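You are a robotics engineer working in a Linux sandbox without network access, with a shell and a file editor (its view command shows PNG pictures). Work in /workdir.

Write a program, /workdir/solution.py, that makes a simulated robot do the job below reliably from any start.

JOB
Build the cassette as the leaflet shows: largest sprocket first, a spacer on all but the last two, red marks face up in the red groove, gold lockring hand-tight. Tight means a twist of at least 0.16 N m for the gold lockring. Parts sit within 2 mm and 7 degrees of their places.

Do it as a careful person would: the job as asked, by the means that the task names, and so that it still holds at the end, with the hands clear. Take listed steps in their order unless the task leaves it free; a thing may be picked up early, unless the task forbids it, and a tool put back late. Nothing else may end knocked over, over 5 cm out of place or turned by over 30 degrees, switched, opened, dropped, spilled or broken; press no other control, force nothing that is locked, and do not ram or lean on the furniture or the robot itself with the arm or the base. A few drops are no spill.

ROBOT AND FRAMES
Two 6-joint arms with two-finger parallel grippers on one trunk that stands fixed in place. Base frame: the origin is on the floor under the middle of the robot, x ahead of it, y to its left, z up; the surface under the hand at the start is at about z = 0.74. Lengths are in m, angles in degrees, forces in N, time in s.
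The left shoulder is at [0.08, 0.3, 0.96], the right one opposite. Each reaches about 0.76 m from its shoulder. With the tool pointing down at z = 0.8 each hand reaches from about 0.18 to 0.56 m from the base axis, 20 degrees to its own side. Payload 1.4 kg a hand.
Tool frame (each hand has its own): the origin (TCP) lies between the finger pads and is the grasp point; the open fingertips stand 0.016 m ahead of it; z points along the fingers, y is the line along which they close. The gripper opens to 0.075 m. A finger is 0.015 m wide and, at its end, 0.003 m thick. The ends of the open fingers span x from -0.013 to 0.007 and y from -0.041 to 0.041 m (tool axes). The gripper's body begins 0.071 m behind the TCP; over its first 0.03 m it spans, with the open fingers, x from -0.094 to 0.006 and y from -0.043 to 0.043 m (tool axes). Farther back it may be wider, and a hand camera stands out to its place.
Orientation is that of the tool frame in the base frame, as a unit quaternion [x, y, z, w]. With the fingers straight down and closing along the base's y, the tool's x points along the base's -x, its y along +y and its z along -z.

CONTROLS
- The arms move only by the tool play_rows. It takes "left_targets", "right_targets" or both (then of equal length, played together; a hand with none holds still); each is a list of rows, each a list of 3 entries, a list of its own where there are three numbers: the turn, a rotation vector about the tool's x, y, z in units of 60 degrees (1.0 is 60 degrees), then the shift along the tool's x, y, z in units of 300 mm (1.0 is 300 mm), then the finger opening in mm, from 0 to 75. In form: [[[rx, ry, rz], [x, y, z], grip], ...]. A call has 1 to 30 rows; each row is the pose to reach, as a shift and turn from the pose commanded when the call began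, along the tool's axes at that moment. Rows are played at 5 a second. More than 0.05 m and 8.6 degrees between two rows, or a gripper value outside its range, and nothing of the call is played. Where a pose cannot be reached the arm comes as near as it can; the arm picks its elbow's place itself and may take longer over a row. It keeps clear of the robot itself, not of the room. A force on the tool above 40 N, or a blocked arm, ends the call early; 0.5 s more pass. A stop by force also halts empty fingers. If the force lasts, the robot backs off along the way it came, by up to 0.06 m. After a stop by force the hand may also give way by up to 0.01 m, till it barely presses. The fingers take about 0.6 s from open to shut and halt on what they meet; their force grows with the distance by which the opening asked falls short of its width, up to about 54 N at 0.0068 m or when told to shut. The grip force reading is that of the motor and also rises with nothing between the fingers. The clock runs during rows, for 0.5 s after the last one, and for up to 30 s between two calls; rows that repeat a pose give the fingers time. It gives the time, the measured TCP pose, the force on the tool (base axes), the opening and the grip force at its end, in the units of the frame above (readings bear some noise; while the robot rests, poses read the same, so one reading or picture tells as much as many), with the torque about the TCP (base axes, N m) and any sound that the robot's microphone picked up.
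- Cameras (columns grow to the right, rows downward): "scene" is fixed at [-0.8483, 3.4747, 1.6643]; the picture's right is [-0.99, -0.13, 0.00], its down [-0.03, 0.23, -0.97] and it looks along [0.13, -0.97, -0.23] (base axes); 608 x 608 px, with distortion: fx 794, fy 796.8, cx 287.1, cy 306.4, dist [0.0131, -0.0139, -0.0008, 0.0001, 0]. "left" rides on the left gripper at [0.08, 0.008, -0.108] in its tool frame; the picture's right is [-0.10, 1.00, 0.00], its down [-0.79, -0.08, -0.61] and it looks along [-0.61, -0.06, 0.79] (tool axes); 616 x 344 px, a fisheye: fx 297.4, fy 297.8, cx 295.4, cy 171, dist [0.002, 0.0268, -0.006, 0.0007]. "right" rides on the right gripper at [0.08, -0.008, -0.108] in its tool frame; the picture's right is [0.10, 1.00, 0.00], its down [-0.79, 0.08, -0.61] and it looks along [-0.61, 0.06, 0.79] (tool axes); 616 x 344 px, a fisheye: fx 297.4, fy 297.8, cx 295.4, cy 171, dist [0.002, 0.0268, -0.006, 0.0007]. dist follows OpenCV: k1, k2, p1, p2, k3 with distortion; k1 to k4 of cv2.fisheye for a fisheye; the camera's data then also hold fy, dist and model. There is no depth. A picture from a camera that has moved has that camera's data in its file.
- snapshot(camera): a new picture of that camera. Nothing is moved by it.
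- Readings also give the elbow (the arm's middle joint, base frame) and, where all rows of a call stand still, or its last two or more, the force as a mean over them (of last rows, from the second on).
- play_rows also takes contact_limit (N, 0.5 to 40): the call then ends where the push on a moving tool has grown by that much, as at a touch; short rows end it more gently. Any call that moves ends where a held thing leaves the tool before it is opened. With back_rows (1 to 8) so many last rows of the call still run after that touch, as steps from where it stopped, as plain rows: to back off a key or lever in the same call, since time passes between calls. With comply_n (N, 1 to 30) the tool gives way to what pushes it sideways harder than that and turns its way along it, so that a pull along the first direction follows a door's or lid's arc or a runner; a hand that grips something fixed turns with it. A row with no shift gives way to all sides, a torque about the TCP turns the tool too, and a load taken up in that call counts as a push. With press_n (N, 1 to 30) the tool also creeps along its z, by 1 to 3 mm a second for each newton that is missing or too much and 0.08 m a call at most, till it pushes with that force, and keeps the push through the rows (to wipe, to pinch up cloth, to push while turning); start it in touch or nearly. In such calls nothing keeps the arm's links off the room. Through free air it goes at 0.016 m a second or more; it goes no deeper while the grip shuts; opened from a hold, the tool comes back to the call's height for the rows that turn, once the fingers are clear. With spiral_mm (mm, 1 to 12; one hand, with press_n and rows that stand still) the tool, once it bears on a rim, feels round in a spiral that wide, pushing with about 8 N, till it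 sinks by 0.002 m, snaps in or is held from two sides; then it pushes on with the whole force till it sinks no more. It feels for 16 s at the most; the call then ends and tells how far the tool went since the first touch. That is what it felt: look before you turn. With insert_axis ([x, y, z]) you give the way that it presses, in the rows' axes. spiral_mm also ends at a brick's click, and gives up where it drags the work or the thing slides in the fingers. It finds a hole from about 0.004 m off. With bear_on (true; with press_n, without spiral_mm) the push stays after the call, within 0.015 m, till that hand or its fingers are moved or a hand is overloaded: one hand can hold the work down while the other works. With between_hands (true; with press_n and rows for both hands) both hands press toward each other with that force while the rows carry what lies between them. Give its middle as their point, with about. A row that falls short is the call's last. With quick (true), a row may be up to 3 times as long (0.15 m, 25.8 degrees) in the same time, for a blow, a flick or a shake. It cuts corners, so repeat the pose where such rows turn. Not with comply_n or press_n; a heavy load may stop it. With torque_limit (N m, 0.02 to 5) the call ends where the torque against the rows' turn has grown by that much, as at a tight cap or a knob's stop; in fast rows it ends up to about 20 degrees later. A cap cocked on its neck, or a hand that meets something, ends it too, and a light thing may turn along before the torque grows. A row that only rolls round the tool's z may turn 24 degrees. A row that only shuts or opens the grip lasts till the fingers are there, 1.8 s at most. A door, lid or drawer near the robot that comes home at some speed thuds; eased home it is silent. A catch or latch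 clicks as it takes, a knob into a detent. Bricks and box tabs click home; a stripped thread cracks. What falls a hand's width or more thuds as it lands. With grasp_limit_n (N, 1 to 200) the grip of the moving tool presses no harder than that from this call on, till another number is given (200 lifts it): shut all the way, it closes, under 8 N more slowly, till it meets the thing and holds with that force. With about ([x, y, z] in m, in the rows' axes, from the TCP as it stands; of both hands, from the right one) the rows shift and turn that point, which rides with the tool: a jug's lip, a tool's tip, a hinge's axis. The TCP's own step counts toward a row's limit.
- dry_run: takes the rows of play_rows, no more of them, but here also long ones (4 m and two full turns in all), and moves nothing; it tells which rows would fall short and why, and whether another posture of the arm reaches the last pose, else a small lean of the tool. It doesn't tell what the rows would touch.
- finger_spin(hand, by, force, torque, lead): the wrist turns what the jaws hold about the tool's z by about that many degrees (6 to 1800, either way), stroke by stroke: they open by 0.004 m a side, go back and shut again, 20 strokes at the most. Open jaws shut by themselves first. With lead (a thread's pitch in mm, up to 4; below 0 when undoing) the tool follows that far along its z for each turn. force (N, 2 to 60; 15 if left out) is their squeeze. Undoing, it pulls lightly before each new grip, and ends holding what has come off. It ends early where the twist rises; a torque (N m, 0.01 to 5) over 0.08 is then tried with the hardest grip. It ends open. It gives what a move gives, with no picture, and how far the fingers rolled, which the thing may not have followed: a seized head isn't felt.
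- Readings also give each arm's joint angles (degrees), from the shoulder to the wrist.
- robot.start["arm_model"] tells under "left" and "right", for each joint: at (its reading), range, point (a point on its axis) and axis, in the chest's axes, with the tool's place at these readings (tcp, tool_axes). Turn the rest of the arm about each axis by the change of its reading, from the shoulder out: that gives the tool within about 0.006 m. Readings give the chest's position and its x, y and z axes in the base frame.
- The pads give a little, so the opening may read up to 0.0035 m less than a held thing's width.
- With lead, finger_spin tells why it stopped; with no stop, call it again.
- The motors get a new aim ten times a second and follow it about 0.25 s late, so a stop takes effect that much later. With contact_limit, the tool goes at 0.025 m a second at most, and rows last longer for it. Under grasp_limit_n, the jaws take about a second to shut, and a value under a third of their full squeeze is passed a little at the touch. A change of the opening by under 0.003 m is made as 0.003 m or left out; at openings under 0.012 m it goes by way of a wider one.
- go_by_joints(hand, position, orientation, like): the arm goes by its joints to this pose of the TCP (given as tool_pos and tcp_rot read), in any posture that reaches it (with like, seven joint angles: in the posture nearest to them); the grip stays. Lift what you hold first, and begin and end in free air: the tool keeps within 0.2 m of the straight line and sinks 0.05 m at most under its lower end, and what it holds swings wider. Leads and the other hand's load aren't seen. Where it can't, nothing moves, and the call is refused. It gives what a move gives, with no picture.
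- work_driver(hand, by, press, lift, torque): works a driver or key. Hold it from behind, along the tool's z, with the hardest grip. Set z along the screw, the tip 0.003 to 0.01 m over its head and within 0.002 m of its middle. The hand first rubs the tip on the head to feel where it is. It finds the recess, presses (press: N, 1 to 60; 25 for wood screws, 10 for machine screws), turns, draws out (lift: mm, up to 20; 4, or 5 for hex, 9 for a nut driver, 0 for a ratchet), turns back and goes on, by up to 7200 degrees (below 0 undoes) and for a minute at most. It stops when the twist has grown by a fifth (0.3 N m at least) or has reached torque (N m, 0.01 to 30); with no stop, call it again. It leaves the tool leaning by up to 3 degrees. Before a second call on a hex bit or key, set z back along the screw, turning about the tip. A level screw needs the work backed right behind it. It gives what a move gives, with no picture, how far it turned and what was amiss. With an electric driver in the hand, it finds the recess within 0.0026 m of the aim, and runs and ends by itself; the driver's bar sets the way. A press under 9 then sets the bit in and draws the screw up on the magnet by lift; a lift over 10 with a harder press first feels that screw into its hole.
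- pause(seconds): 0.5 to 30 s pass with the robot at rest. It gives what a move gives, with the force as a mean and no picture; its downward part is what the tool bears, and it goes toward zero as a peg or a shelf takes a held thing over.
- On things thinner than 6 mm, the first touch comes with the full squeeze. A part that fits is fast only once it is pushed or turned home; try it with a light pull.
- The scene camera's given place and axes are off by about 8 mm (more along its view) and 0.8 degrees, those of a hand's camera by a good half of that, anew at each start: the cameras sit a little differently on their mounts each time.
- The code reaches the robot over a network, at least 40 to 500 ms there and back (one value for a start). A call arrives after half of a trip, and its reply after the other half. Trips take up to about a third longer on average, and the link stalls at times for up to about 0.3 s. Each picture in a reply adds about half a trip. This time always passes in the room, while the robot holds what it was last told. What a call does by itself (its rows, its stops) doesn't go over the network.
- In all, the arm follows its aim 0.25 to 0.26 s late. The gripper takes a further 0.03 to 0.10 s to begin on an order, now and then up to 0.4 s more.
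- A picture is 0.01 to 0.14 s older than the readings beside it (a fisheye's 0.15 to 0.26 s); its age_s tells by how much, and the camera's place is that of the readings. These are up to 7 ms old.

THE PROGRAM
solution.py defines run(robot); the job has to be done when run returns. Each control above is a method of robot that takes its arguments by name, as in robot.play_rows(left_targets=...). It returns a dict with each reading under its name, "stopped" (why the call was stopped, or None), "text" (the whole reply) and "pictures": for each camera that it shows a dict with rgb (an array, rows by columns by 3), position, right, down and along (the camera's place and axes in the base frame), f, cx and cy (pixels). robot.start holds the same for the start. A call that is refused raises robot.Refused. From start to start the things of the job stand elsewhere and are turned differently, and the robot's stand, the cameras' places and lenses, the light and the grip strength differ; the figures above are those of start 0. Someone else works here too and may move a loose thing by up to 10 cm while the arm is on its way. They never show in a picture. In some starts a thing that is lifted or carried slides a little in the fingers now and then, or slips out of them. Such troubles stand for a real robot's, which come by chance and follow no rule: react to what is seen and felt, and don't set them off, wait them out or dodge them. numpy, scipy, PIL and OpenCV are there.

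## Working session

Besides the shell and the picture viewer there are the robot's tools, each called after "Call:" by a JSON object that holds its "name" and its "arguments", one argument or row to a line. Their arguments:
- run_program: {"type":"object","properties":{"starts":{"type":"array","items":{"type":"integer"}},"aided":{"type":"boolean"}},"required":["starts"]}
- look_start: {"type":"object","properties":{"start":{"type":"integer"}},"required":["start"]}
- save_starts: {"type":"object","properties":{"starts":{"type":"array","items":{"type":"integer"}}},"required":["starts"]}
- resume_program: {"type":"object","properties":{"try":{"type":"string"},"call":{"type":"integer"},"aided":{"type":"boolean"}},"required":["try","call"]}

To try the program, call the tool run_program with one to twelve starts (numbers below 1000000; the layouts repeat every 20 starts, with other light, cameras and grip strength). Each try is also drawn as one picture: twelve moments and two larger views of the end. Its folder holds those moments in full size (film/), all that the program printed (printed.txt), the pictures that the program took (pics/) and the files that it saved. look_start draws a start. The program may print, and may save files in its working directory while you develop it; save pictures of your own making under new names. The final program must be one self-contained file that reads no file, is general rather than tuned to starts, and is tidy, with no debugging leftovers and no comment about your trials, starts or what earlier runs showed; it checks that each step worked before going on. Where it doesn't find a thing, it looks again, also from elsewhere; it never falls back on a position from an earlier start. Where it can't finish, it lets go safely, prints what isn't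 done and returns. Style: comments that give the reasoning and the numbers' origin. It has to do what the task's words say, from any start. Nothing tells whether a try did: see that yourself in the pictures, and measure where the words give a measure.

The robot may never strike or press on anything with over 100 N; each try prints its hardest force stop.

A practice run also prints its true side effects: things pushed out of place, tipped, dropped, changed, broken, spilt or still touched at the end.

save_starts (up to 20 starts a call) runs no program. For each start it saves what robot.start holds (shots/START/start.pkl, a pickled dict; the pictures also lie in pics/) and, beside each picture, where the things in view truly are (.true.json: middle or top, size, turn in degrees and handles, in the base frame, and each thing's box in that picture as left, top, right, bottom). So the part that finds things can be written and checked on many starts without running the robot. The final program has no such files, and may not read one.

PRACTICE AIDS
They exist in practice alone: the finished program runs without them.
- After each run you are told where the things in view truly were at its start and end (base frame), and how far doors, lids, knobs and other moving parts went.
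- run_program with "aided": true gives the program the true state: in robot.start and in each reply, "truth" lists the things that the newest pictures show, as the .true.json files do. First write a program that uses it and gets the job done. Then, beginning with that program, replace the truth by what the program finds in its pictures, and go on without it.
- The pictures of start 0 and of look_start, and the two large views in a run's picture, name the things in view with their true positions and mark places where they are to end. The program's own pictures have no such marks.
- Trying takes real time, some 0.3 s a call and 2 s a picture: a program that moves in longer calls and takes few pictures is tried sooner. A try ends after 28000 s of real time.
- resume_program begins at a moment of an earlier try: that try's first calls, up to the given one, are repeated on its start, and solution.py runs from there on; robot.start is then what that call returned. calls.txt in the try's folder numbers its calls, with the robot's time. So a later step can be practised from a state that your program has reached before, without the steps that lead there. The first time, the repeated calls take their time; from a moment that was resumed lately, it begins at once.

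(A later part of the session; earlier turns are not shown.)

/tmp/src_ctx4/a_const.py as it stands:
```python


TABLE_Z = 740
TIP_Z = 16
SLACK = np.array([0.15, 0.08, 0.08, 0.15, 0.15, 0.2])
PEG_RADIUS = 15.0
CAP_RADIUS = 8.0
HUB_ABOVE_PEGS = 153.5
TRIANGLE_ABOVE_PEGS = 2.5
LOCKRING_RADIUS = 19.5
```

```bash
cd /workdir; cat src/a_base.py src/a_const.py src/a_dev.py src/b_arm.py
```

```text
import cv2
import numpy as np
from scipy.optimize import least_squares
from scipy.spatial.transform import Rotation

# ---------------------------------------------------------------------------
# Poses: 4 x 4 matrices, lengths in mm, angles in degrees
# ---------------------------------------------------------------------------

UP = np.array([0.0, 0.0, 1.0])


class Trouble(Exception):
    """A step did not work; the text says what was seen or felt."""


def unit(vector):
    vector = np.asarray(vector, float)
    return vector / np.linalg.norm(vector, axis=-1, keepdims=True)


def pose(place=(0, 0, 0), turn=(0, 0, 0)):
    """Pose from a place and a rotation vector."""
    result = np.eye(4)
    result[:3, :3] = cv2.Rodrigues(np.radians(np.asarray(turn, float)))[0]
    result[:3, 3] = place
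    return result


def frame(place, z_axis, x_hint):
    """Pose with the given z axis and its x axis as near to the hint as can be."""
    z_axis = unit(z_axis)
    x_axis = unit(x_hint - z_axis * (z_axis @ x_hint))
    result = pose(place)
    result[:3, :3] = np.c_[x_axis, np.cross(z_axis, x_axis), z_axis]
    return result


def placed(where, points):
    return np.asarray(points, float) @ where[:3, :3].T + where[:3, 3]


def moved(where, shift=(0, 0, 0), turn=(0, 0, 0), about=None):
    """The pose turned about a point (its own origin if none) and shifted, in base axes."""
    about = where[:3, 3] if about is None else np.asarray(about, float)
    return pose(about + shift, turn) @ pose(-about) @ where


def difference(goal, now):
    """Shift and rotation vector, in base axes, that take `now` to `goal`."""
    turn = Rotation.from_matrix(goal[:3, :3] @ now[:3, :3].T).as_rotvec(degrees=True)
    return np.r_[goal[:3, 3] - now[:3, 3], turn]


def level(azimuth):
    """Level unit vector(s) at an azimuth."""
    angle = np.radians(azimuth)
    return np.stack([np.cos(angle), np.sin(angle), 0 * angle], -1)


def azimuth(vector):
    return np.degrees(np.arctan2(vector[1], vector[0]))


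def wrapped(angle, period=360):
    return (angle + period / 2) % period - period / 2


norm = np.linalg.norm
inverse = np.linalg.inv


TABLE_Z = 740
TIP_Z = 16
SLACK = np.array([0.15, 0.08, 0.08, 0.15, 0.15, 0.2])
PEG_RADIUS = 15.0
CAP_RADIUS = 7.7
HUB_ABOVE_PEGS = 153.5
TRIANGLE_ABOVE_PEGS = 2.5
LOCKRING_RADIUS = 19.3
RACKED = (32, 28, 24, 21, 18, 16, 14)
SMALLEST = 12
SPACERS = 6
SPROCKET_THICKNESS, SPACER_THICKNESS, SMALLEST_THICKNESS = 1.8, 3.0, 5.0
BODY_LENGTH = 35.0
MARK_RADIUS = 20.7
SPACER_RADIUS = 21.0
PEDESTAL_RADIUS = 20.5
PEG_HEIGHT = 13.5
SMALLEST_MARK_RADIUS = 18.4
FLANGE = 5.0
THREAD_PITCH = 1.06
STROKE_TORQUE, TIGHTENING_TORQUE = 0.3, 0.4
RACK_THICKNESS = 13.0
DEV = {}  #D
def say(*a): DEV['r'].say(*a) if DEV else None  #D
def note(p, outline, where): DEV['r'].note('fit', outline=outline, where=where, pic=p.n) if DEV else None  #D
def truth(name):  #D
    T = getattr(DEV.get('r'), '__dict__', {}).get('truth', {}); hub = T.get('hub stand')  #D
    S = sorted([t for k, t in T.items() if hub and t.get('centre', [0, 0, 0])[2] > .875 and 'leaf' not in k], key=lambda t: t['centre'][2])  #D
    return [(t['name'][:12], np.round(1000 * np.array(t['centre']) - [1000 * hub['centre'][0], 1000 * hub['centre'][1], 919]).tolist(), t.get('yaw'), t.get('tilt')) for t in S[-1:]]  #D


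# ---------------------------------------------------------------------------
# One arm: its model, and motion that makes up for the joints' friction
# ---------------------------------------------------------------------------

# play_rows allows 50 mm and 8.6 degrees a row, and 30 rows a call.
ROW_MM, ROW_DEGREES, ROWS = 40, 6.5, 30
OPEN = 75
STIFFNESS = np.array([1.4, 1.4, 1.45, 0.25, 0.18, 0.17])       # N m a degree; torque readings over the joints' lag
HAND_CENTRE = (-35, 0, -90)     # about where the hand's weight acts, tool axes


class Arm:
    """Joint angles are always in terms of the readings; `true` poses are where
    the hand really is, going by the errors that the survey has measured."""

    def __init__(self, robot, side):
        self.robot, self.side = robot, side
        self.outward = 1 if side == "left" else -1
        model = robot.start["arm_model"][side]
        limits = np.array(model["range"], float)
        self.real = limits[:, 1] > limits[:, 0]          # the list holds one dummy joint
        self.low, self.high = limits[self.real].T
        # The elbow is straight at 14 degrees; short of that the hand can still be steered.
        self.low[2] = 19
        chest = 1000 * np.array(robot.start["chest position"])
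        self.rest = np.array(model["at"], float)[self.real]
        self.points = 1000 * np.array(model["point"])[self.real] + chest
        self.axes = unit(np.array(model["axis"])[self.real])
        self.cross = np.cross(np.eye(3), self.axes[:, None])
        tool_axes = np.array(model["tool_axes"])
        self.rest_tool = frame(1000 * np.array(model["tcp"]) + chest, tool_axes[2], tool_axes[0])
        self.offset = np.zeros(6)       # true less read joint angles
        self.play = np.zeros(6)         # slack that the hand's weight takes up
        self.focal = 1.0                # true over given focal length
        self.grip = OPEN
        self.read(robot.start)
        self.given_mount = inverse(self.tool(self.joints)) @ camera_pose(robot.start["pictures"][side])
        self.mount = self.finger_mount = self.given_mount.copy()
        self.command = self.joints.copy()
        self.command_known, self.stopped = False, None

    # --- model

    def links(self, joints):
        """How each link has moved from the model's posture; takes stacks of postures."""
        angle = np.radians(joints - self.rest)[..., None, None]
        turns = np.eye(3) + np.sin(angle) * self.cross + (1 - np.cos(angle)) * self.cross @ self.cross
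        links = np.zeros(turns.shape[:-2] + (4, 4))
        links[..., :3, :3], links[..., 3, 3] = turns, 1
        links[..., :3, 3] = self.points - (turns @ self.points[:, :, None])[..., 0]
        for i in range(1, 6):
            links[..., i, :, :] = links[..., i - 1, :, :] @ links[..., i, :, :]
        return links

    def tool(self, joints):
        return self.links(joints)[..., 5, :, :] @ self.rest_tool

    def hinges(self, joints):
        """Points on the joints' axes, the axes, and the tool's pose."""
        links = self.links(joints)
        turns = links[..., :3, :3]
        points = (turns @ self.points[:, :, None])[..., 0] + links[..., :3, 3]
        return points, (turns @ self.axes[:, :, None])[..., 0], links[..., 5, :, :] @ self.rest_tool

    def jacobian(self, joints):
        points, axes, tool = self.hinges(joints)
        return np.vstack([np.radians(np.cross(axes, tool[:3, 3] - points)).T, axes.T]), tool

    def weight_side(self, joints):
        """For each joint, -1 to 1: the side of its slack on which the hand's weight lays it."""
        points, axes, tool = self.hinges(joints)
        centre = tool[..., None, :3, :3] @ np.array(HAND_CENTRE, float) + tool[..., None, :3, 3]
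        lever = (np.cross(centre - points, -UP) * axes).sum(-1)
        return np.tanh(lever / 5)

    def errors(self, joints):
        return self.offset + self.play * self.weight_side(joints)

    def true(self, joints=None):
        joints = self.joints if joints is None else joints
        return self.tool(joints + self.errors(joints))

    def solve(self, goal, seed=None, margin=1.5, within=0.05):
        """Joint readings that truly put the tool at the goal, or within so many mm of it; None if there are none."""
        joints = np.array(self.joints if seed is None else seed, float)
        low, high = self.low + margin, self.high - margin
        weights = np.array([1, 1, 1, 3, 3, 3.0])          # a degree counts as 3 mm
        for _ in range(60):
            jacobian, tool = self.jacobian(joints + self.errors(joints))
            miss = difference(goal, tool) * weights
            if norm(miss) < 0.01:
                break
            jacobian *= weights[:, None]
            # A joint that is pushed against its stop is left out.
            pull = jacobian.T @ miss
            jacobian[:, (joints <= low) & (pull < 0) | (joints >= high) & (pull > 0)] = 0
            step = np.linalg.solve(jacobian.T @ jacobian + 1e-3 * norm(miss) * np.eye(6), jacobian.T @ miss)
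            before, joints = joints, np.clip(joints + step * min(1, 20 / max(abs(step).max(), 1)), low, high)
            if norm(joints - before) < 1e-3:
                break
        return joints if norm(miss) < within else None

    # --- readings

    def read(self, reply):
        """Take in a reply. The joints read to 0.1 degrees, a millimetre at the
        hand, so they are refined with the tool's place, which reads to 0.1 mm."""
        side = self.side
        rough = np.array(reply[side + "_joint angles"], float)[self.real]
        jacobian, tool = self.jacobian(rough)
        miss = 1000 * np.array(reply[side + "_tool_pos"]) - tool[:3, 3]
        shifts = jacobian[:3]
        self.joints = rough + shifts.T @ np.linalg.solve(shifts @ shifts.T + 2 * np.eye(3), miss)
        self.opening = 1000 * reply[side + "_opening"]
        self.squeeze = reply[side + "_finger_force"]
        self.force = np.array(reply[side + "_contact_force"], float)
        self.torque = np.array(reply[side + "_ft_torque"], float)

    # --- motion

    def synchronise(self):
        """Rows count from the commanded pose, which can't be read. At the start
        and after a stop, an absolute move to where the hand stands fixes it."""
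        tool = self.tool(self.joints)
        like = np.zeros(len(self.real))
        like[self.real] = self.joints
        self.command, self.command_known = self.joints.copy(), True
        try:
            self.read(self.robot.go_by_joints(
                hand=self.side, position=(tool[:3, 3] / 1000).tolist(),
                orientation=Rotation.from_matrix(tool[:3, :3]).as_quat().tolist(), like=like.tolist()))
        except self.robot.Refused:
            # Close to the other arm it is refused. The measured pose has to do till the next call.
            self.command_known = False

    def play_commands(self, commands, **options):
        """Play joint commands, one to a row. Tells whether all were played."""
        for first in range(0, len(commands), ROWS):
            batch = commands[first:first + ROWS]
            steps = inverse(self.tool(self.command)) @ self.tool(np.array(batch))
            turns = Rotation.from_matrix(steps[:, :3, :3]).as_rotvec(degrees=True)
            rows = [[(turn / 60).tolist(), (step[:3, 3] / 300).tolist(), float(self.grip)]
                    for turn, step in zip(turns, steps)]
            reply = self.robot.play_rows(**{self.side + "_targets": rows}, **options)
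            self.read(reply)
            self.command, self.stopped = batch[-1], reply["stopped"]
            if reply["stopped"] or "out of reach" in reply["text"]:
                self.command, self.command_known = self.joints.copy(), False
                return False
        return True

    def follow(self, path, speed=ROW_MM, rest=2, **options):
        """Command the postures in turn, at `speed` mm a row, then rest for some rows."""
        if not self.command_known:
            self.synchronise()
        commands, here = [], self.command
        for posture in path:
            change = posture - here
            tools = self.tool(here + np.linspace(0, 1, 21)[:, None] * change)
            shift = norm(np.diff(tools[:, :3, 3], axis=0), axis=1).max()
            turn = Rotation.from_matrix(tools[1:, :3, :3] @ inverse(tools[:-1, :3, :3])).magnitude().max()
            count = int(20 * max(shift / speed, np.degrees(turn) / ROW_DEGREES * ROW_MM / max(speed, 10))) + 1
            commands += [here + change * k / count for k in range(1, count + 1)]
            here = posture
        return self.play_commands(commands + commands[-1:] * rest, **options)

    def line(self, goals):
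        """Postures along straight lines through true poses; None if they leave the arm's reach."""
        start, path = self.true(self.command), [self.command]
        for goal in goals:
            way = difference(goal, start)
            count = int(max(norm(way[:3]) / 8, norm(way[3:]) / 4)) + 1
            for k in range(1, count + 1):
                path.append(self.solve(moved(start, way[:3] * k / count, way[3:] * k / count), path[-1], margin=0.7, within=8))
                if path[-1] is None:
                    return None
            start = goal
        return path[1:]

    def try_slide(self, *goals, speed=8, **options):
        """Command the hand along straight lines through true poses. Tells whether it went unstopped."""
        path = self.line(goals)
        if path is None:
            raise Trouble(f"the {self.side} hand can't reach {goals[-1][:3, 3].round()}")
        return self.follow(path, speed, **options)

    def slide(self, *goals, **options):
        if not self.try_slide(*goals, **options):
            raise Trouble(f"the {self.side} hand was stopped: {self.stopped or 'out of reach'}")

    def lag(self):
        return difference(self.true(self.command), self.true())

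    def led(self, goal, lag=None):
        """The command for a goal, if the hand trails it as it trails its command now."""
        lag = self.lag() if lag is None else lag
        return moved(goal, lag[:3], lag[3:])

    def pushing(self, goal, force):
        """The joint command with which the soft joints hold the hand at the goal while it exerts a force."""
        joints = self.solve(goal)
        if joints is None:
            raise Trouble(f"the {self.side} hand can't reach {goal[:3, 3].round()}")
        torques = np.degrees(force @ self.jacobian(joints + self.errors(joints))[0][:3]) / 1000
        return np.clip(joints + torques / STIFFNESS, self.low + 0.7, self.high - 0.7)

    def lower_to(self, goal, within, speed=5):
        """Come down on a true pose, in free air, to within so many mm.

        The joints stick and slip, so a small nudge either does nothing or jumps.
        Coming down anew with a corrected aim ends more alike each time."""
        self.slide(self.led(goal), speed=speed)
        for _ in range(4):
            if norm(difference(goal, self.true())[:3]) < within:
                break
            # In free air the hand hangs below its command, or at most 4 mm above it.
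            if self.lag()[2] < -9:
                raise Trouble(f"the {self.side} hand came down on something")
            aim = self.led(goal)
            self.slide(moved(aim, 12 * UP), aim, speed=4)

    def set_grip(self, opening, **options):
        self.grip = opening
        self.follow([self.command], rest=5, **options)

    def look(self):
        return Picture(self, self.robot.snapshot(camera=self.side)["pictures"][self.side])
```

```bash
cd /workdir; cat src/c_pic.py src/d_fit.py src/e_shapes.py
```

```text
# ---------------------------------------------------------------------------
# Pictures
# ---------------------------------------------------------------------------

def camera_pose(data):
    return frame(1000 * np.array(data["position"]), data["along"], np.array(data["right"]))


class Picture:
    """A fisheye picture, with the camera's place corrected by the arm's known errors."""

    def __init__(self, arm, data):
        self.arm, self.joints = arm, arm.joints.copy()
        self.rgb = data["rgb"].astype(np.float32)
        self.given_focal = np.array([data["f"], data["fy"]])
        self.centre = np.array([data["cx"], data["cy"]])
        self.bend = np.r_[np.array(data["dist"])[::-1], 1]
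        self.read_tool = camera_pose(data) @ inverse(arm.given_mount)
        self.directions = {}
        self.correct()

    def correct(self, slack=0):
        arm = self.arm
        self.focal = self.given_focal * arm.focal
        true = arm.tool(self.joints + arm.errors(self.joints) + slack)
        self.tool = true @ inverse(arm.tool(self.joints)) @ self.read_tool
        self.camera = self.tool @ arm.mount

    def project(self, points):
        """Pixels of points in the base frame (the model of cv2.fisheye)."""
        local = (points - self.camera[:3, 3]) @ self.camera[:3, :3]
        off_axis = np.maximum(norm(local[..., :2], axis=-1, keepdims=True), 1e-9)
        angle = np.arctan2(off_axis, local[..., 2:])
        return self.centre + self.focal * local[..., :2] / off_axis * angle * np.polyval(self.bend, angle ** 2)

    def rays(self, pixels):
        flat = (np.asarray(pixels, float) - self.centre) / self.focal
        angle = bent = np.maximum(norm(flat, axis=-1, keepdims=True), 1e-9)
        for _ in range(6):
            angle = bent / np.polyval(self.bend, angle ** 2)
        return np.concatenate([flat / bent * np.sin(angle), np.cos(angle)], -1) @ self.camera[:3, :3].T

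    def on_level(self, pixels, height):
        """Where the pixels' rays meet a level plane; rays that don't go down end far away."""
        rays, eye = self.rays(pixels), self.camera[:3, 3]
        return eye + rays * (eye[2] - height) / np.maximum(-rays[..., 2:], 1e-3)

    def inside(self, pixels, border=4):
        size = np.array(self.rgb.shape[1::-1])
        return ((pixels >= border) & (pixels < size - border)).all(-1)

    def sample(self, pixels, image=None):
        pixels = pixels.astype(np.float32)
        image = self.rgb if image is None else image
        return cv2.remap(image, pixels[..., 0], pixels[..., 1], cv2.INTER_CUBIC, borderMode=cv2.BORDER_REPLICATE)

    def edge_directions(self, blur=1.1):
        """For each pixel: how clear an edge it shows (0 to 1), and that times the cosine and
        the sine of twice its normal's angle. Steps of under 6 grey levels a pixel count little."""
        if blur not in self.directions:
            across, down = (cv2.Sobel(self.rgb, -1, *order, scale=1 / 8) for order in ((1, 0), (0, 1)))
            terms = np.dstack([term.sum(2) for term in (across ** 2 + down ** 2, across ** 2 - down ** 2, 2 * across * down)])
            terms = cv2.GaussianBlur(terms, (0, 0), 1.1)
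            self.directions[blur] = cv2.GaussianBlur(terms / (terms[..., :1] + 6 ** 2), (0, 0), max(blur - 1.1, 0.01))
        return self.directions[blur]

    def jaggedness(self):
        """High where edges of several directions lie close together, as along a row of teeth."""
        clear, cosine, sine = cv2.split(self.edge_directions(4.5))
        return clear - np.hypot(cosine, sine)

    # --- coloured patches

    def redness(self):
        red, green, blue = cv2.split(self.rgb)
        return (red - np.maximum(green, blue) - abs(green - blue)) / (red + 30)

    def goldness(self):
        red, green, blue = cv2.split(self.rgb)
        return np.minimum(red - blue, 2.2 * (green - blue)) / (red + 30)

    def rims(self, mask, least):
        """Outer rims (pixels) of the mask's patches that lie wholly in the picture."""
        found = cv2.findContours(mask.astype(np.uint8), cv2.RETR_LIST, cv2.CHAIN_APPROX_NONE)[0]
        outer = [rim[:, 0] for rim in found if len(rim) >= least and cv2.contourArea(rim, True) <= 0]
        return [rim for rim in outer if len(rim) < 600 and self.inside(rim, 2).all()]

    def red_spots(self):
        """Middle (pixel) of each small red patch, and the mean colour round it."""
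        redness, spots = self.redness(), []
        for rim in self.rims(redness > 0.2, 4):
            (left, top), (right, bottom) = rim.min(0) - 2, rim.max(0) + 3
            if max(right - left, bottom - top) < 45 and redness[top:bottom, left:right].max() > 0.28:
                weight = np.clip(redness[top:bottom, left:right] - 0.08, 0, None) * self.rgb[top:bottom, left:right, 0]
                rows, columns = np.mgrid[top:bottom, left:right]
                middle = np.array([(weight * columns).sum(), (weight * rows).sum()]) / weight.sum()
                around = middle + (rim - middle) + 4 * unit(rim - middle + 1e-6)
                spots.append((middle, np.median(self.sample(around[None])[0], axis=0)))
        return spots

    def round_patches(self, image, levels, height, radius, tolerance, roundness=0.06):
        """Middles (pixels) of patches that, laid on the level plane, are circles of about that radius."""
        found = []
        for threshold in levels:
            for rim in self.rims(image > threshold, 20):
                flat = self.on_level(rim, height)[:, :2]
                mean = flat.mean(0)
                if abs(norm(flat - mean, axis=1).mean() / radius - 1) > tolerance:
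                    continue
                # An ellipse, since the camera's tilt may be known badly.
                middle, sides, angle = cv2.fitEllipse((flat - mean).astype(np.float32))
                local = (flat - mean - middle) @ pose(turn=(0, 0, angle))[:2, :2] / np.maximum(sides, 1e-3) * 2
                error = norm(local, axis=1).std()
                if error < roundness and min(sides) > (1 - 1.3 * tolerance) * max(sides):
                    found.append((error, self.project(np.r_[mean + middle, height])))
        best = []
        for _, pixel in sorted(found, key=lambda entry: entry[0]):
            if all(norm(pixel - other) > 5 for other in best):
                best.append(pixel)
        return best


# ---------------------------------------------------------------------------
# Fitting a known outline to a picture
# ---------------------------------------------------------------------------
# An outline is an array of rows: point (3), tangent (3), direction out of the
# material (3), and shade: 1 where the material is the lighter side of the edge,
# -1 where it is the darker one, 0 where that depends on the light.

def edge(points, tangents, outward, shade):
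    points = np.asarray(points, float)
    return np.c_[points, unit(tangents) + 0 * points, unit(outward) + 0 * points, np.full(len(points), shade)]


def stroke(start, end, count, outward, shade=0):
    shares = (np.arange(count) + 0.5)[:, None] / count
    return edge(start + shares * np.subtract(end, start), np.subtract(end, start), outward, shade)


def circle(radius, height, count, shade=0, hole=False, middle=(0, 0, 0)):
    angles = np.arange(count) * 360 / count
    spokes = level(angles)
    return edge(middle + radius * spokes + height * UP, level(angles + 90), -spokes if hole else spokes, shade)


def outline_in(picture, outline, where):
    """Pixels of the outline, and the edges' normals in the picture."""
    points = placed(where, outline[:, :3])
    pixels = picture.project(points)
    along = unit(picture.project(points + 0.1 * outline[:, 3:6] @ where[:3, :3].T) - pixels + 1e-9)
    out = picture.project(points + 0.1 * outline[:, 6:9] @ where[:3, :3].T) - pixels
    normals = along[:, ::-1] * (1, -1)
    return pixels, normals * np.where((normals * out).sum(1) < 0, -1, 1)[:, None]


def edge_strengths(picture, pixels, normals, shades, span):
    """Offsets along the normals, and how sharply the colour changes at each."""
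    offsets = np.arange(-span - 0.75, span + 0.76, 0.25)
    lines = pixels[:, None] + offsets[:, None] * normals[:, None]
    sideways = 0.8 * normals[:, None, ::-1] * (1, -1)
    colours = sum(picture.sample(lines + k * sideways) for k in (-1, 0, 1)) / 3
    change = colours[:, 6:] - colours[:, :-6]
    strength = norm(change, axis=2)
    return offsets[3:-3], np.where(shades[:, None] * change.sum(2) <= 0, strength, 0)


def slid(picture, outline, where, span):
    """The pose shifted across the line of sight, by up to `span` pixels, to where most edges agree."""
    pixels, normals = outline_in(picture, outline, where)
    seen = picture.inside(pixels)
    offsets, strength = edge_strengths(picture, pixels[seen], normals[seen], outline[seen, 9], 1.5 * span + 1)
    # One strong edge must not outvote many faint ones.
    votes = cv2.GaussianBlur(strength ** 2 / (strength ** 2 + 25 ** 2), (9, 1), 2.5)
    votes -= cv2.blur(votes, (25, 1))
    steps = np.arange(-span, span + 0.1, 0.5)
    shifts = np.stack(np.meshgrid(steps, steps), -1).reshape(-1, 2)
    columns = np.round((shifts @ normals[seen].T - offsets[0]) * 4).astype(int)
    scores = votes[np.arange(seen.sum()), columns].mean(1) * (1 - 0.15 * (norm(shifts, axis=1) / span) ** 2)
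    return onto_pixel(picture, where, outline[seen, :3].mean(0), shift=shifts[scores.argmax()]), scores.max()


def onto_pixel(picture, where, point, pixel=None, shift=0):
    """The pose shifted across the line of sight so that one of its points shows at that pixel."""
    point, eye = placed(where, point), picture.camera[:3, 3]
    pixel = picture.project(point) + shift if pixel is None else pixel
    return moved(where, eye + picture.rays(pixel) * norm(point - eye) - point)


class Edges:
    """The edges that a picture shows within `span` pixels of an outline."""

    def __init__(self, picture, outline, where, span):
        pixels, normals = outline_in(picture, outline, where)
        seen = picture.inside(pixels)
        self.picture, self.points, self.normals = picture, outline[seen, :3], normals[seen]
        self.pixels, self.trust = pixels[seen], np.zeros(seen.sum())
        if not seen.any():
            return
        offsets, strength = edge_strengths(picture, self.pixels, self.normals, outline[seen, 9], span + 0.25)
        before, here, after = strength[:, :-2], strength[:, 1:-1], strength[:, 2:]
        peaks = np.where((here >= before) & (here > after), here, 0)
        pick = np.arange(len(peaks)), (np.sqrt(peaks) * np.exp(-(offsets[1:-1] / span) ** 2)).argmax(1)
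        bend = np.minimum(before[pick] - 2 * here[pick] + after[pick], -1e-6)
        found = offsets[1:-1][pick[1]] + 0.25 * np.clip(0.5 * (before[pick] - after[pick]) / bend, -1, 1)
        self.pixels = self.pixels + found[:, None] * self.normals
        # Steps of under 10 grey levels are the picture's grain.
        self.trust = np.clip((peaks[pick] - 10) / 25, 0, 1)

    def misses(self, where):
        return ((self.picture.project(placed(where, self.points)) - self.pixels) * self.normals).sum(1)


def fit(views, guess, spread, start=None, spans=(3, 2, 1.5, 1.5)):
    """Pose at which outlines lie on the edges of pictures, and the share of them that does.

    `views` lists (picture, outline). `spread` tells how far the guess may be off:
    mm along and degrees about its own axes. The search begins at `start`."""
    spread = np.asarray(spread, float)
    change = np.zeros(6) if start is None else difference(inverse(guess) @ start, np.eye(4))
    for span in spans:
        edges = [Edges(picture, outline, guess @ pose(change[:3], change[3:]), span) for picture, outline in views]
        trust = np.concatenate([found.trust for found in edges])
        if len(trust) < 8:
            return guess, 0.0

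        def misses(values):
            return np.concatenate([found.misses(guess @ pose(values[:3], values[3:])) for found in edges])

        miss = misses(change)
        slopes = np.stack([misses(change + 0.01 * step) - miss for step in np.eye(6)], 1) / 0.01
        for _ in range(3):
            weights = trust / (1 + (miss / (0.4 * span)) ** 2) ** 2 / 0.5 ** 2      # an edge is good to half a pixel
            system = slopes.T @ (weights[:, None] * slopes) + np.diag(spread ** -2)
            change = change - np.linalg.solve(system, slopes.T @ (weights * miss) + change / spread ** 2)
            miss = misses(change)
    return guess @ pose(change[:3], change[3:]), np.mean((trust > 0) & (abs(miss) < 0.7))


def find(picture, outline, guess, spread, reach_pixels=12, spans=(3, 2, 1.5, 1.5)):
    """Like `fit`, for a thing that may show some pixels away from where it is expected."""
    if picture.inside(picture.project(placed(guess, outline[:, :3]))).sum() < 8:
        return guess, 0.0
    return fit([(picture, outline)], guess, spread, slid(picture, outline, guess, reach_pixels)[0], spans)


def matched(picture, outline, where, span):
    """Score (0 to 1) and pose of the best shift across the line of sight, by up to `span` pixels.
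    Unlike `slid` it copes with teeth that are more than a few pixels off."""
    pixels, normals = outline_in(picture, outline, where)
    seen = picture.inside(pixels, -span)
    if seen.sum() < 0.3 * len(outline):
        return 0.0, where
    spots = pixels[seen].round().astype(int)
    corner, size = spots.min(0), np.ptp(spots, axis=0) + 1
    angles = 2 * np.arctan2(normals[seen, 1], normals[seen, 0])
    pattern = np.zeros((size[1], size[0], 2), np.float32)
    np.add.at(pattern, tuple((spots - corner).T[::-1]), np.c_[np.cos(angles), np.sin(angles)] / len(outline))
    window = cv2.warpAffine(picture.edge_directions()[..., 1:], np.c_[np.eye(2), span - corner], tuple((size + 2 * span).tolist()))
    _, score, _, place = cv2.minMaxLoc(cv2.matchTemplate(window, pattern, cv2.TM_CCORR))
    return score, onto_pixel(picture, where, outline[:, :3].mean(0), shift=np.subtract(place, span))


def hunt(picture, outline, guesses, span, spread):
    """Score and pose of the best fit that begins at one of many guesses."""
    starts = sorted((matched(picture, outline, guess, span) for guess in guesses), key=lambda start: -start[0])
    poses = [fit([(picture, outline)], start, spread)[0] for _, start in starts[:4]]
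    return max((matched(picture, outline, where, 0) for where in poses), key=lambda result: result[0])


def jagged_rings(picture, radius, floor, low, high, count=6):
    """Likely poses of a ring of teeth that lies or leans on the floor, between two corners of it.

    The picture is cast into a block of 3 mm cells. For each tilt, the sum of that block's
    shifted copies scores all places at once; a wider ring has to be free of teeth."""
    step, pad = 3, int(radius / 3) + 5
    sizes = np.subtract(high, low) // step
    cells = np.moveaxis(np.mgrid[-pad:sizes[0] + pad, -pad:sizes[1] + pad, -4:2 * pad], 0, -1) * step + np.r_[low, 0]
    pixels = picture.project(placed(floor, cells.reshape(len(cells), -1, 3)))
    # The clutter round the floor is left out.
    behind = placed(inverse(floor), picture.on_level(pixels, floor[2, 3]))[..., :2]
    seen = picture.inside(pixels) & ((behind > np.subtract(low, 25)) & (behind < np.add(high, 25))).all(-1)
    block = np.moveaxis((picture.sample(pixels, picture.jaggedness()) * seen).reshape(cells.shape[:3]), 2, 0).copy()
    sights = unit(placed(inverse(floor), picture.camera[:3, 3]) - cells[pad:-pad, pad:-pad, 4])
    found = []
    for tilt in range(0, 78, 7):
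        for bearing in np.linspace(0, 360, int(52 * np.sin(np.radians(tilt))) + 1, endpoint=False):
            # It rests on the floor itself, or on a peg.
            for rise in np.array([1, PEG_HEIGHT]) + radius * np.sin(np.radians(tilt)):
                where, score = pose(rise * UP, tilt * level(bearing)), 0
                for weight, ring in ((1, radius), (-0.5, radius + 10)):
                    for x, y, z in (placed(where, ring * level(np.arange(0, 360, 15))) / step).round().astype(int) + (pad, pad, 4):
                        score = score + weight * block[z, x:x + sizes[0], y:y + sizes[1]]
                score *= sights @ where[:3, 2] > 0.45       # seen edge on, a ring fits any line
                place = np.unravel_index(score.argmax(), sizes)
                found.append((score.max(), floor @ moved(where, np.r_[low + step * np.array(place), 0])))
    best = []
    for _, where in sorted(found, key=lambda entry: -entry[0]):
        if all(norm(difference(where, other) * (1, 1, 0, 0.6, 0.6, 0)) > 15 for other in best):
            best.append(where)
    return best[:count]


# ---------------------------------------------------------------------------
# Outlines of the fingers and the parts, measured in close-up pictures
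# ---------------------------------------------------------------------------

# The outer ridge of a shut finger on the camera's side, from its tip backward (tool axes).
RIDGE = np.array([[6.4, 1.76, 12.3], [6.9, 6.25, -14.0], [7.0, 19.1, -45.0]])


def finger_outline(opening):
    parts = []
    for side in (1, -1):
        tip, bend, root = (RIDGE + (0, opening / 2, 0)) * (1, side, 1)
        parts += [stroke(tip, bend, 12, (0, side, 0), -1), stroke(bend, root, 20, (0, side, 0), -1),
                  stroke(tip + (0, -0.4 * side, 0.7), tip + (0, -1.2 * side, 0.7), 2, (0, 0, 1), -1)]
    return np.vstack(parts)


def arc(radius, first, last, count, hole=False, shade=0, height=0):
    angles = first + (np.arange(count) + 0.5) / count * (last - first)
    spokes = level(angles)
    return edge(radius * spokes + height * UP, level(angles + 90), -spokes if hole else spokes, shade)


def bore_outline():
    """Nine tabs and the notches between them; the wide tab with the red mark points along -x."""
    parts = [arc(TAB_RADIUS, 169, 191, 3, True, 1)]
    for middle in range(-160, 161, 40):
        first, last = max(middle - 10.5, -165.5), min(middle + 10.5, 165.5)
        parts.append(arc(NOTCH_RADIUS, first + 3, last - 3, 3, True, 1))
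        if middle < 160:
            parts.append(arc(TAB_RADIUS, last + 3, last + 16, 3, True, 1))
        for angle, way in ((first, 90), (last, -90)):
            parts.append(stroke(TAB_RADIUS * level(angle), NOTCH_RADIUS * level(angle), 1, level(angle + way), 1))
    return np.vstack(parts)


TAB_RADIUS, NOTCH_RADIUS = 16.2, 17.45


def pitch_radius(teeth):
    return 12.7 / 2 / np.sin(np.pi / teeth)          # half-inch chain


def teeth_outline(teeth):
    """Tip, flanks and root of every tooth."""
    shares, heights = [0, 0.08, 0.24, 0.36, 0.5, 0.64, 0.76, 0.92], [2.5, 2.4, -0.7, -3.0, -3.9, -3.0, -0.7, 2.4]
    angles = 180 + (np.arange(teeth)[:, None] + shares).ravel() * 360 / teeth
    points = (pitch_radius(teeth) + np.tile(heights, teeth))[:, None] * level(angles)
    tangents = np.roll(points, -1, 0) - np.roll(points, 1, 0)
    return edge(points, tangents, np.cross(tangents, UP), 0)[::2]


def hidden(picture, points, tool, opening):
    """Which points a hand hides from the camera, going by a box round each finger and one round its body."""
    shares = np.r_[0, 0.02, 0.05, 0.09, 0.14, np.arange(0.2, 0.8, 0.05)][:, None, None]
    x, y, z = np.moveaxis(placed(inverse(tool), points + shares * (picture.camera[:3, 3] - points)), -1, 0)
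    back, out = TIP_Z - z, abs(y) - opening / 2
    thickness = np.interp(back, (0, 30, 60), (3, 6.5, 19))
    finger = (back > -2) & (x > -10 - 0.7 * back) & (out > -2) & (out < thickness + 2)
    body = (z < -66) & (x > -98) & (abs(y) < 46)
    return ((x < 9) & (finger | body)).any(0)
```

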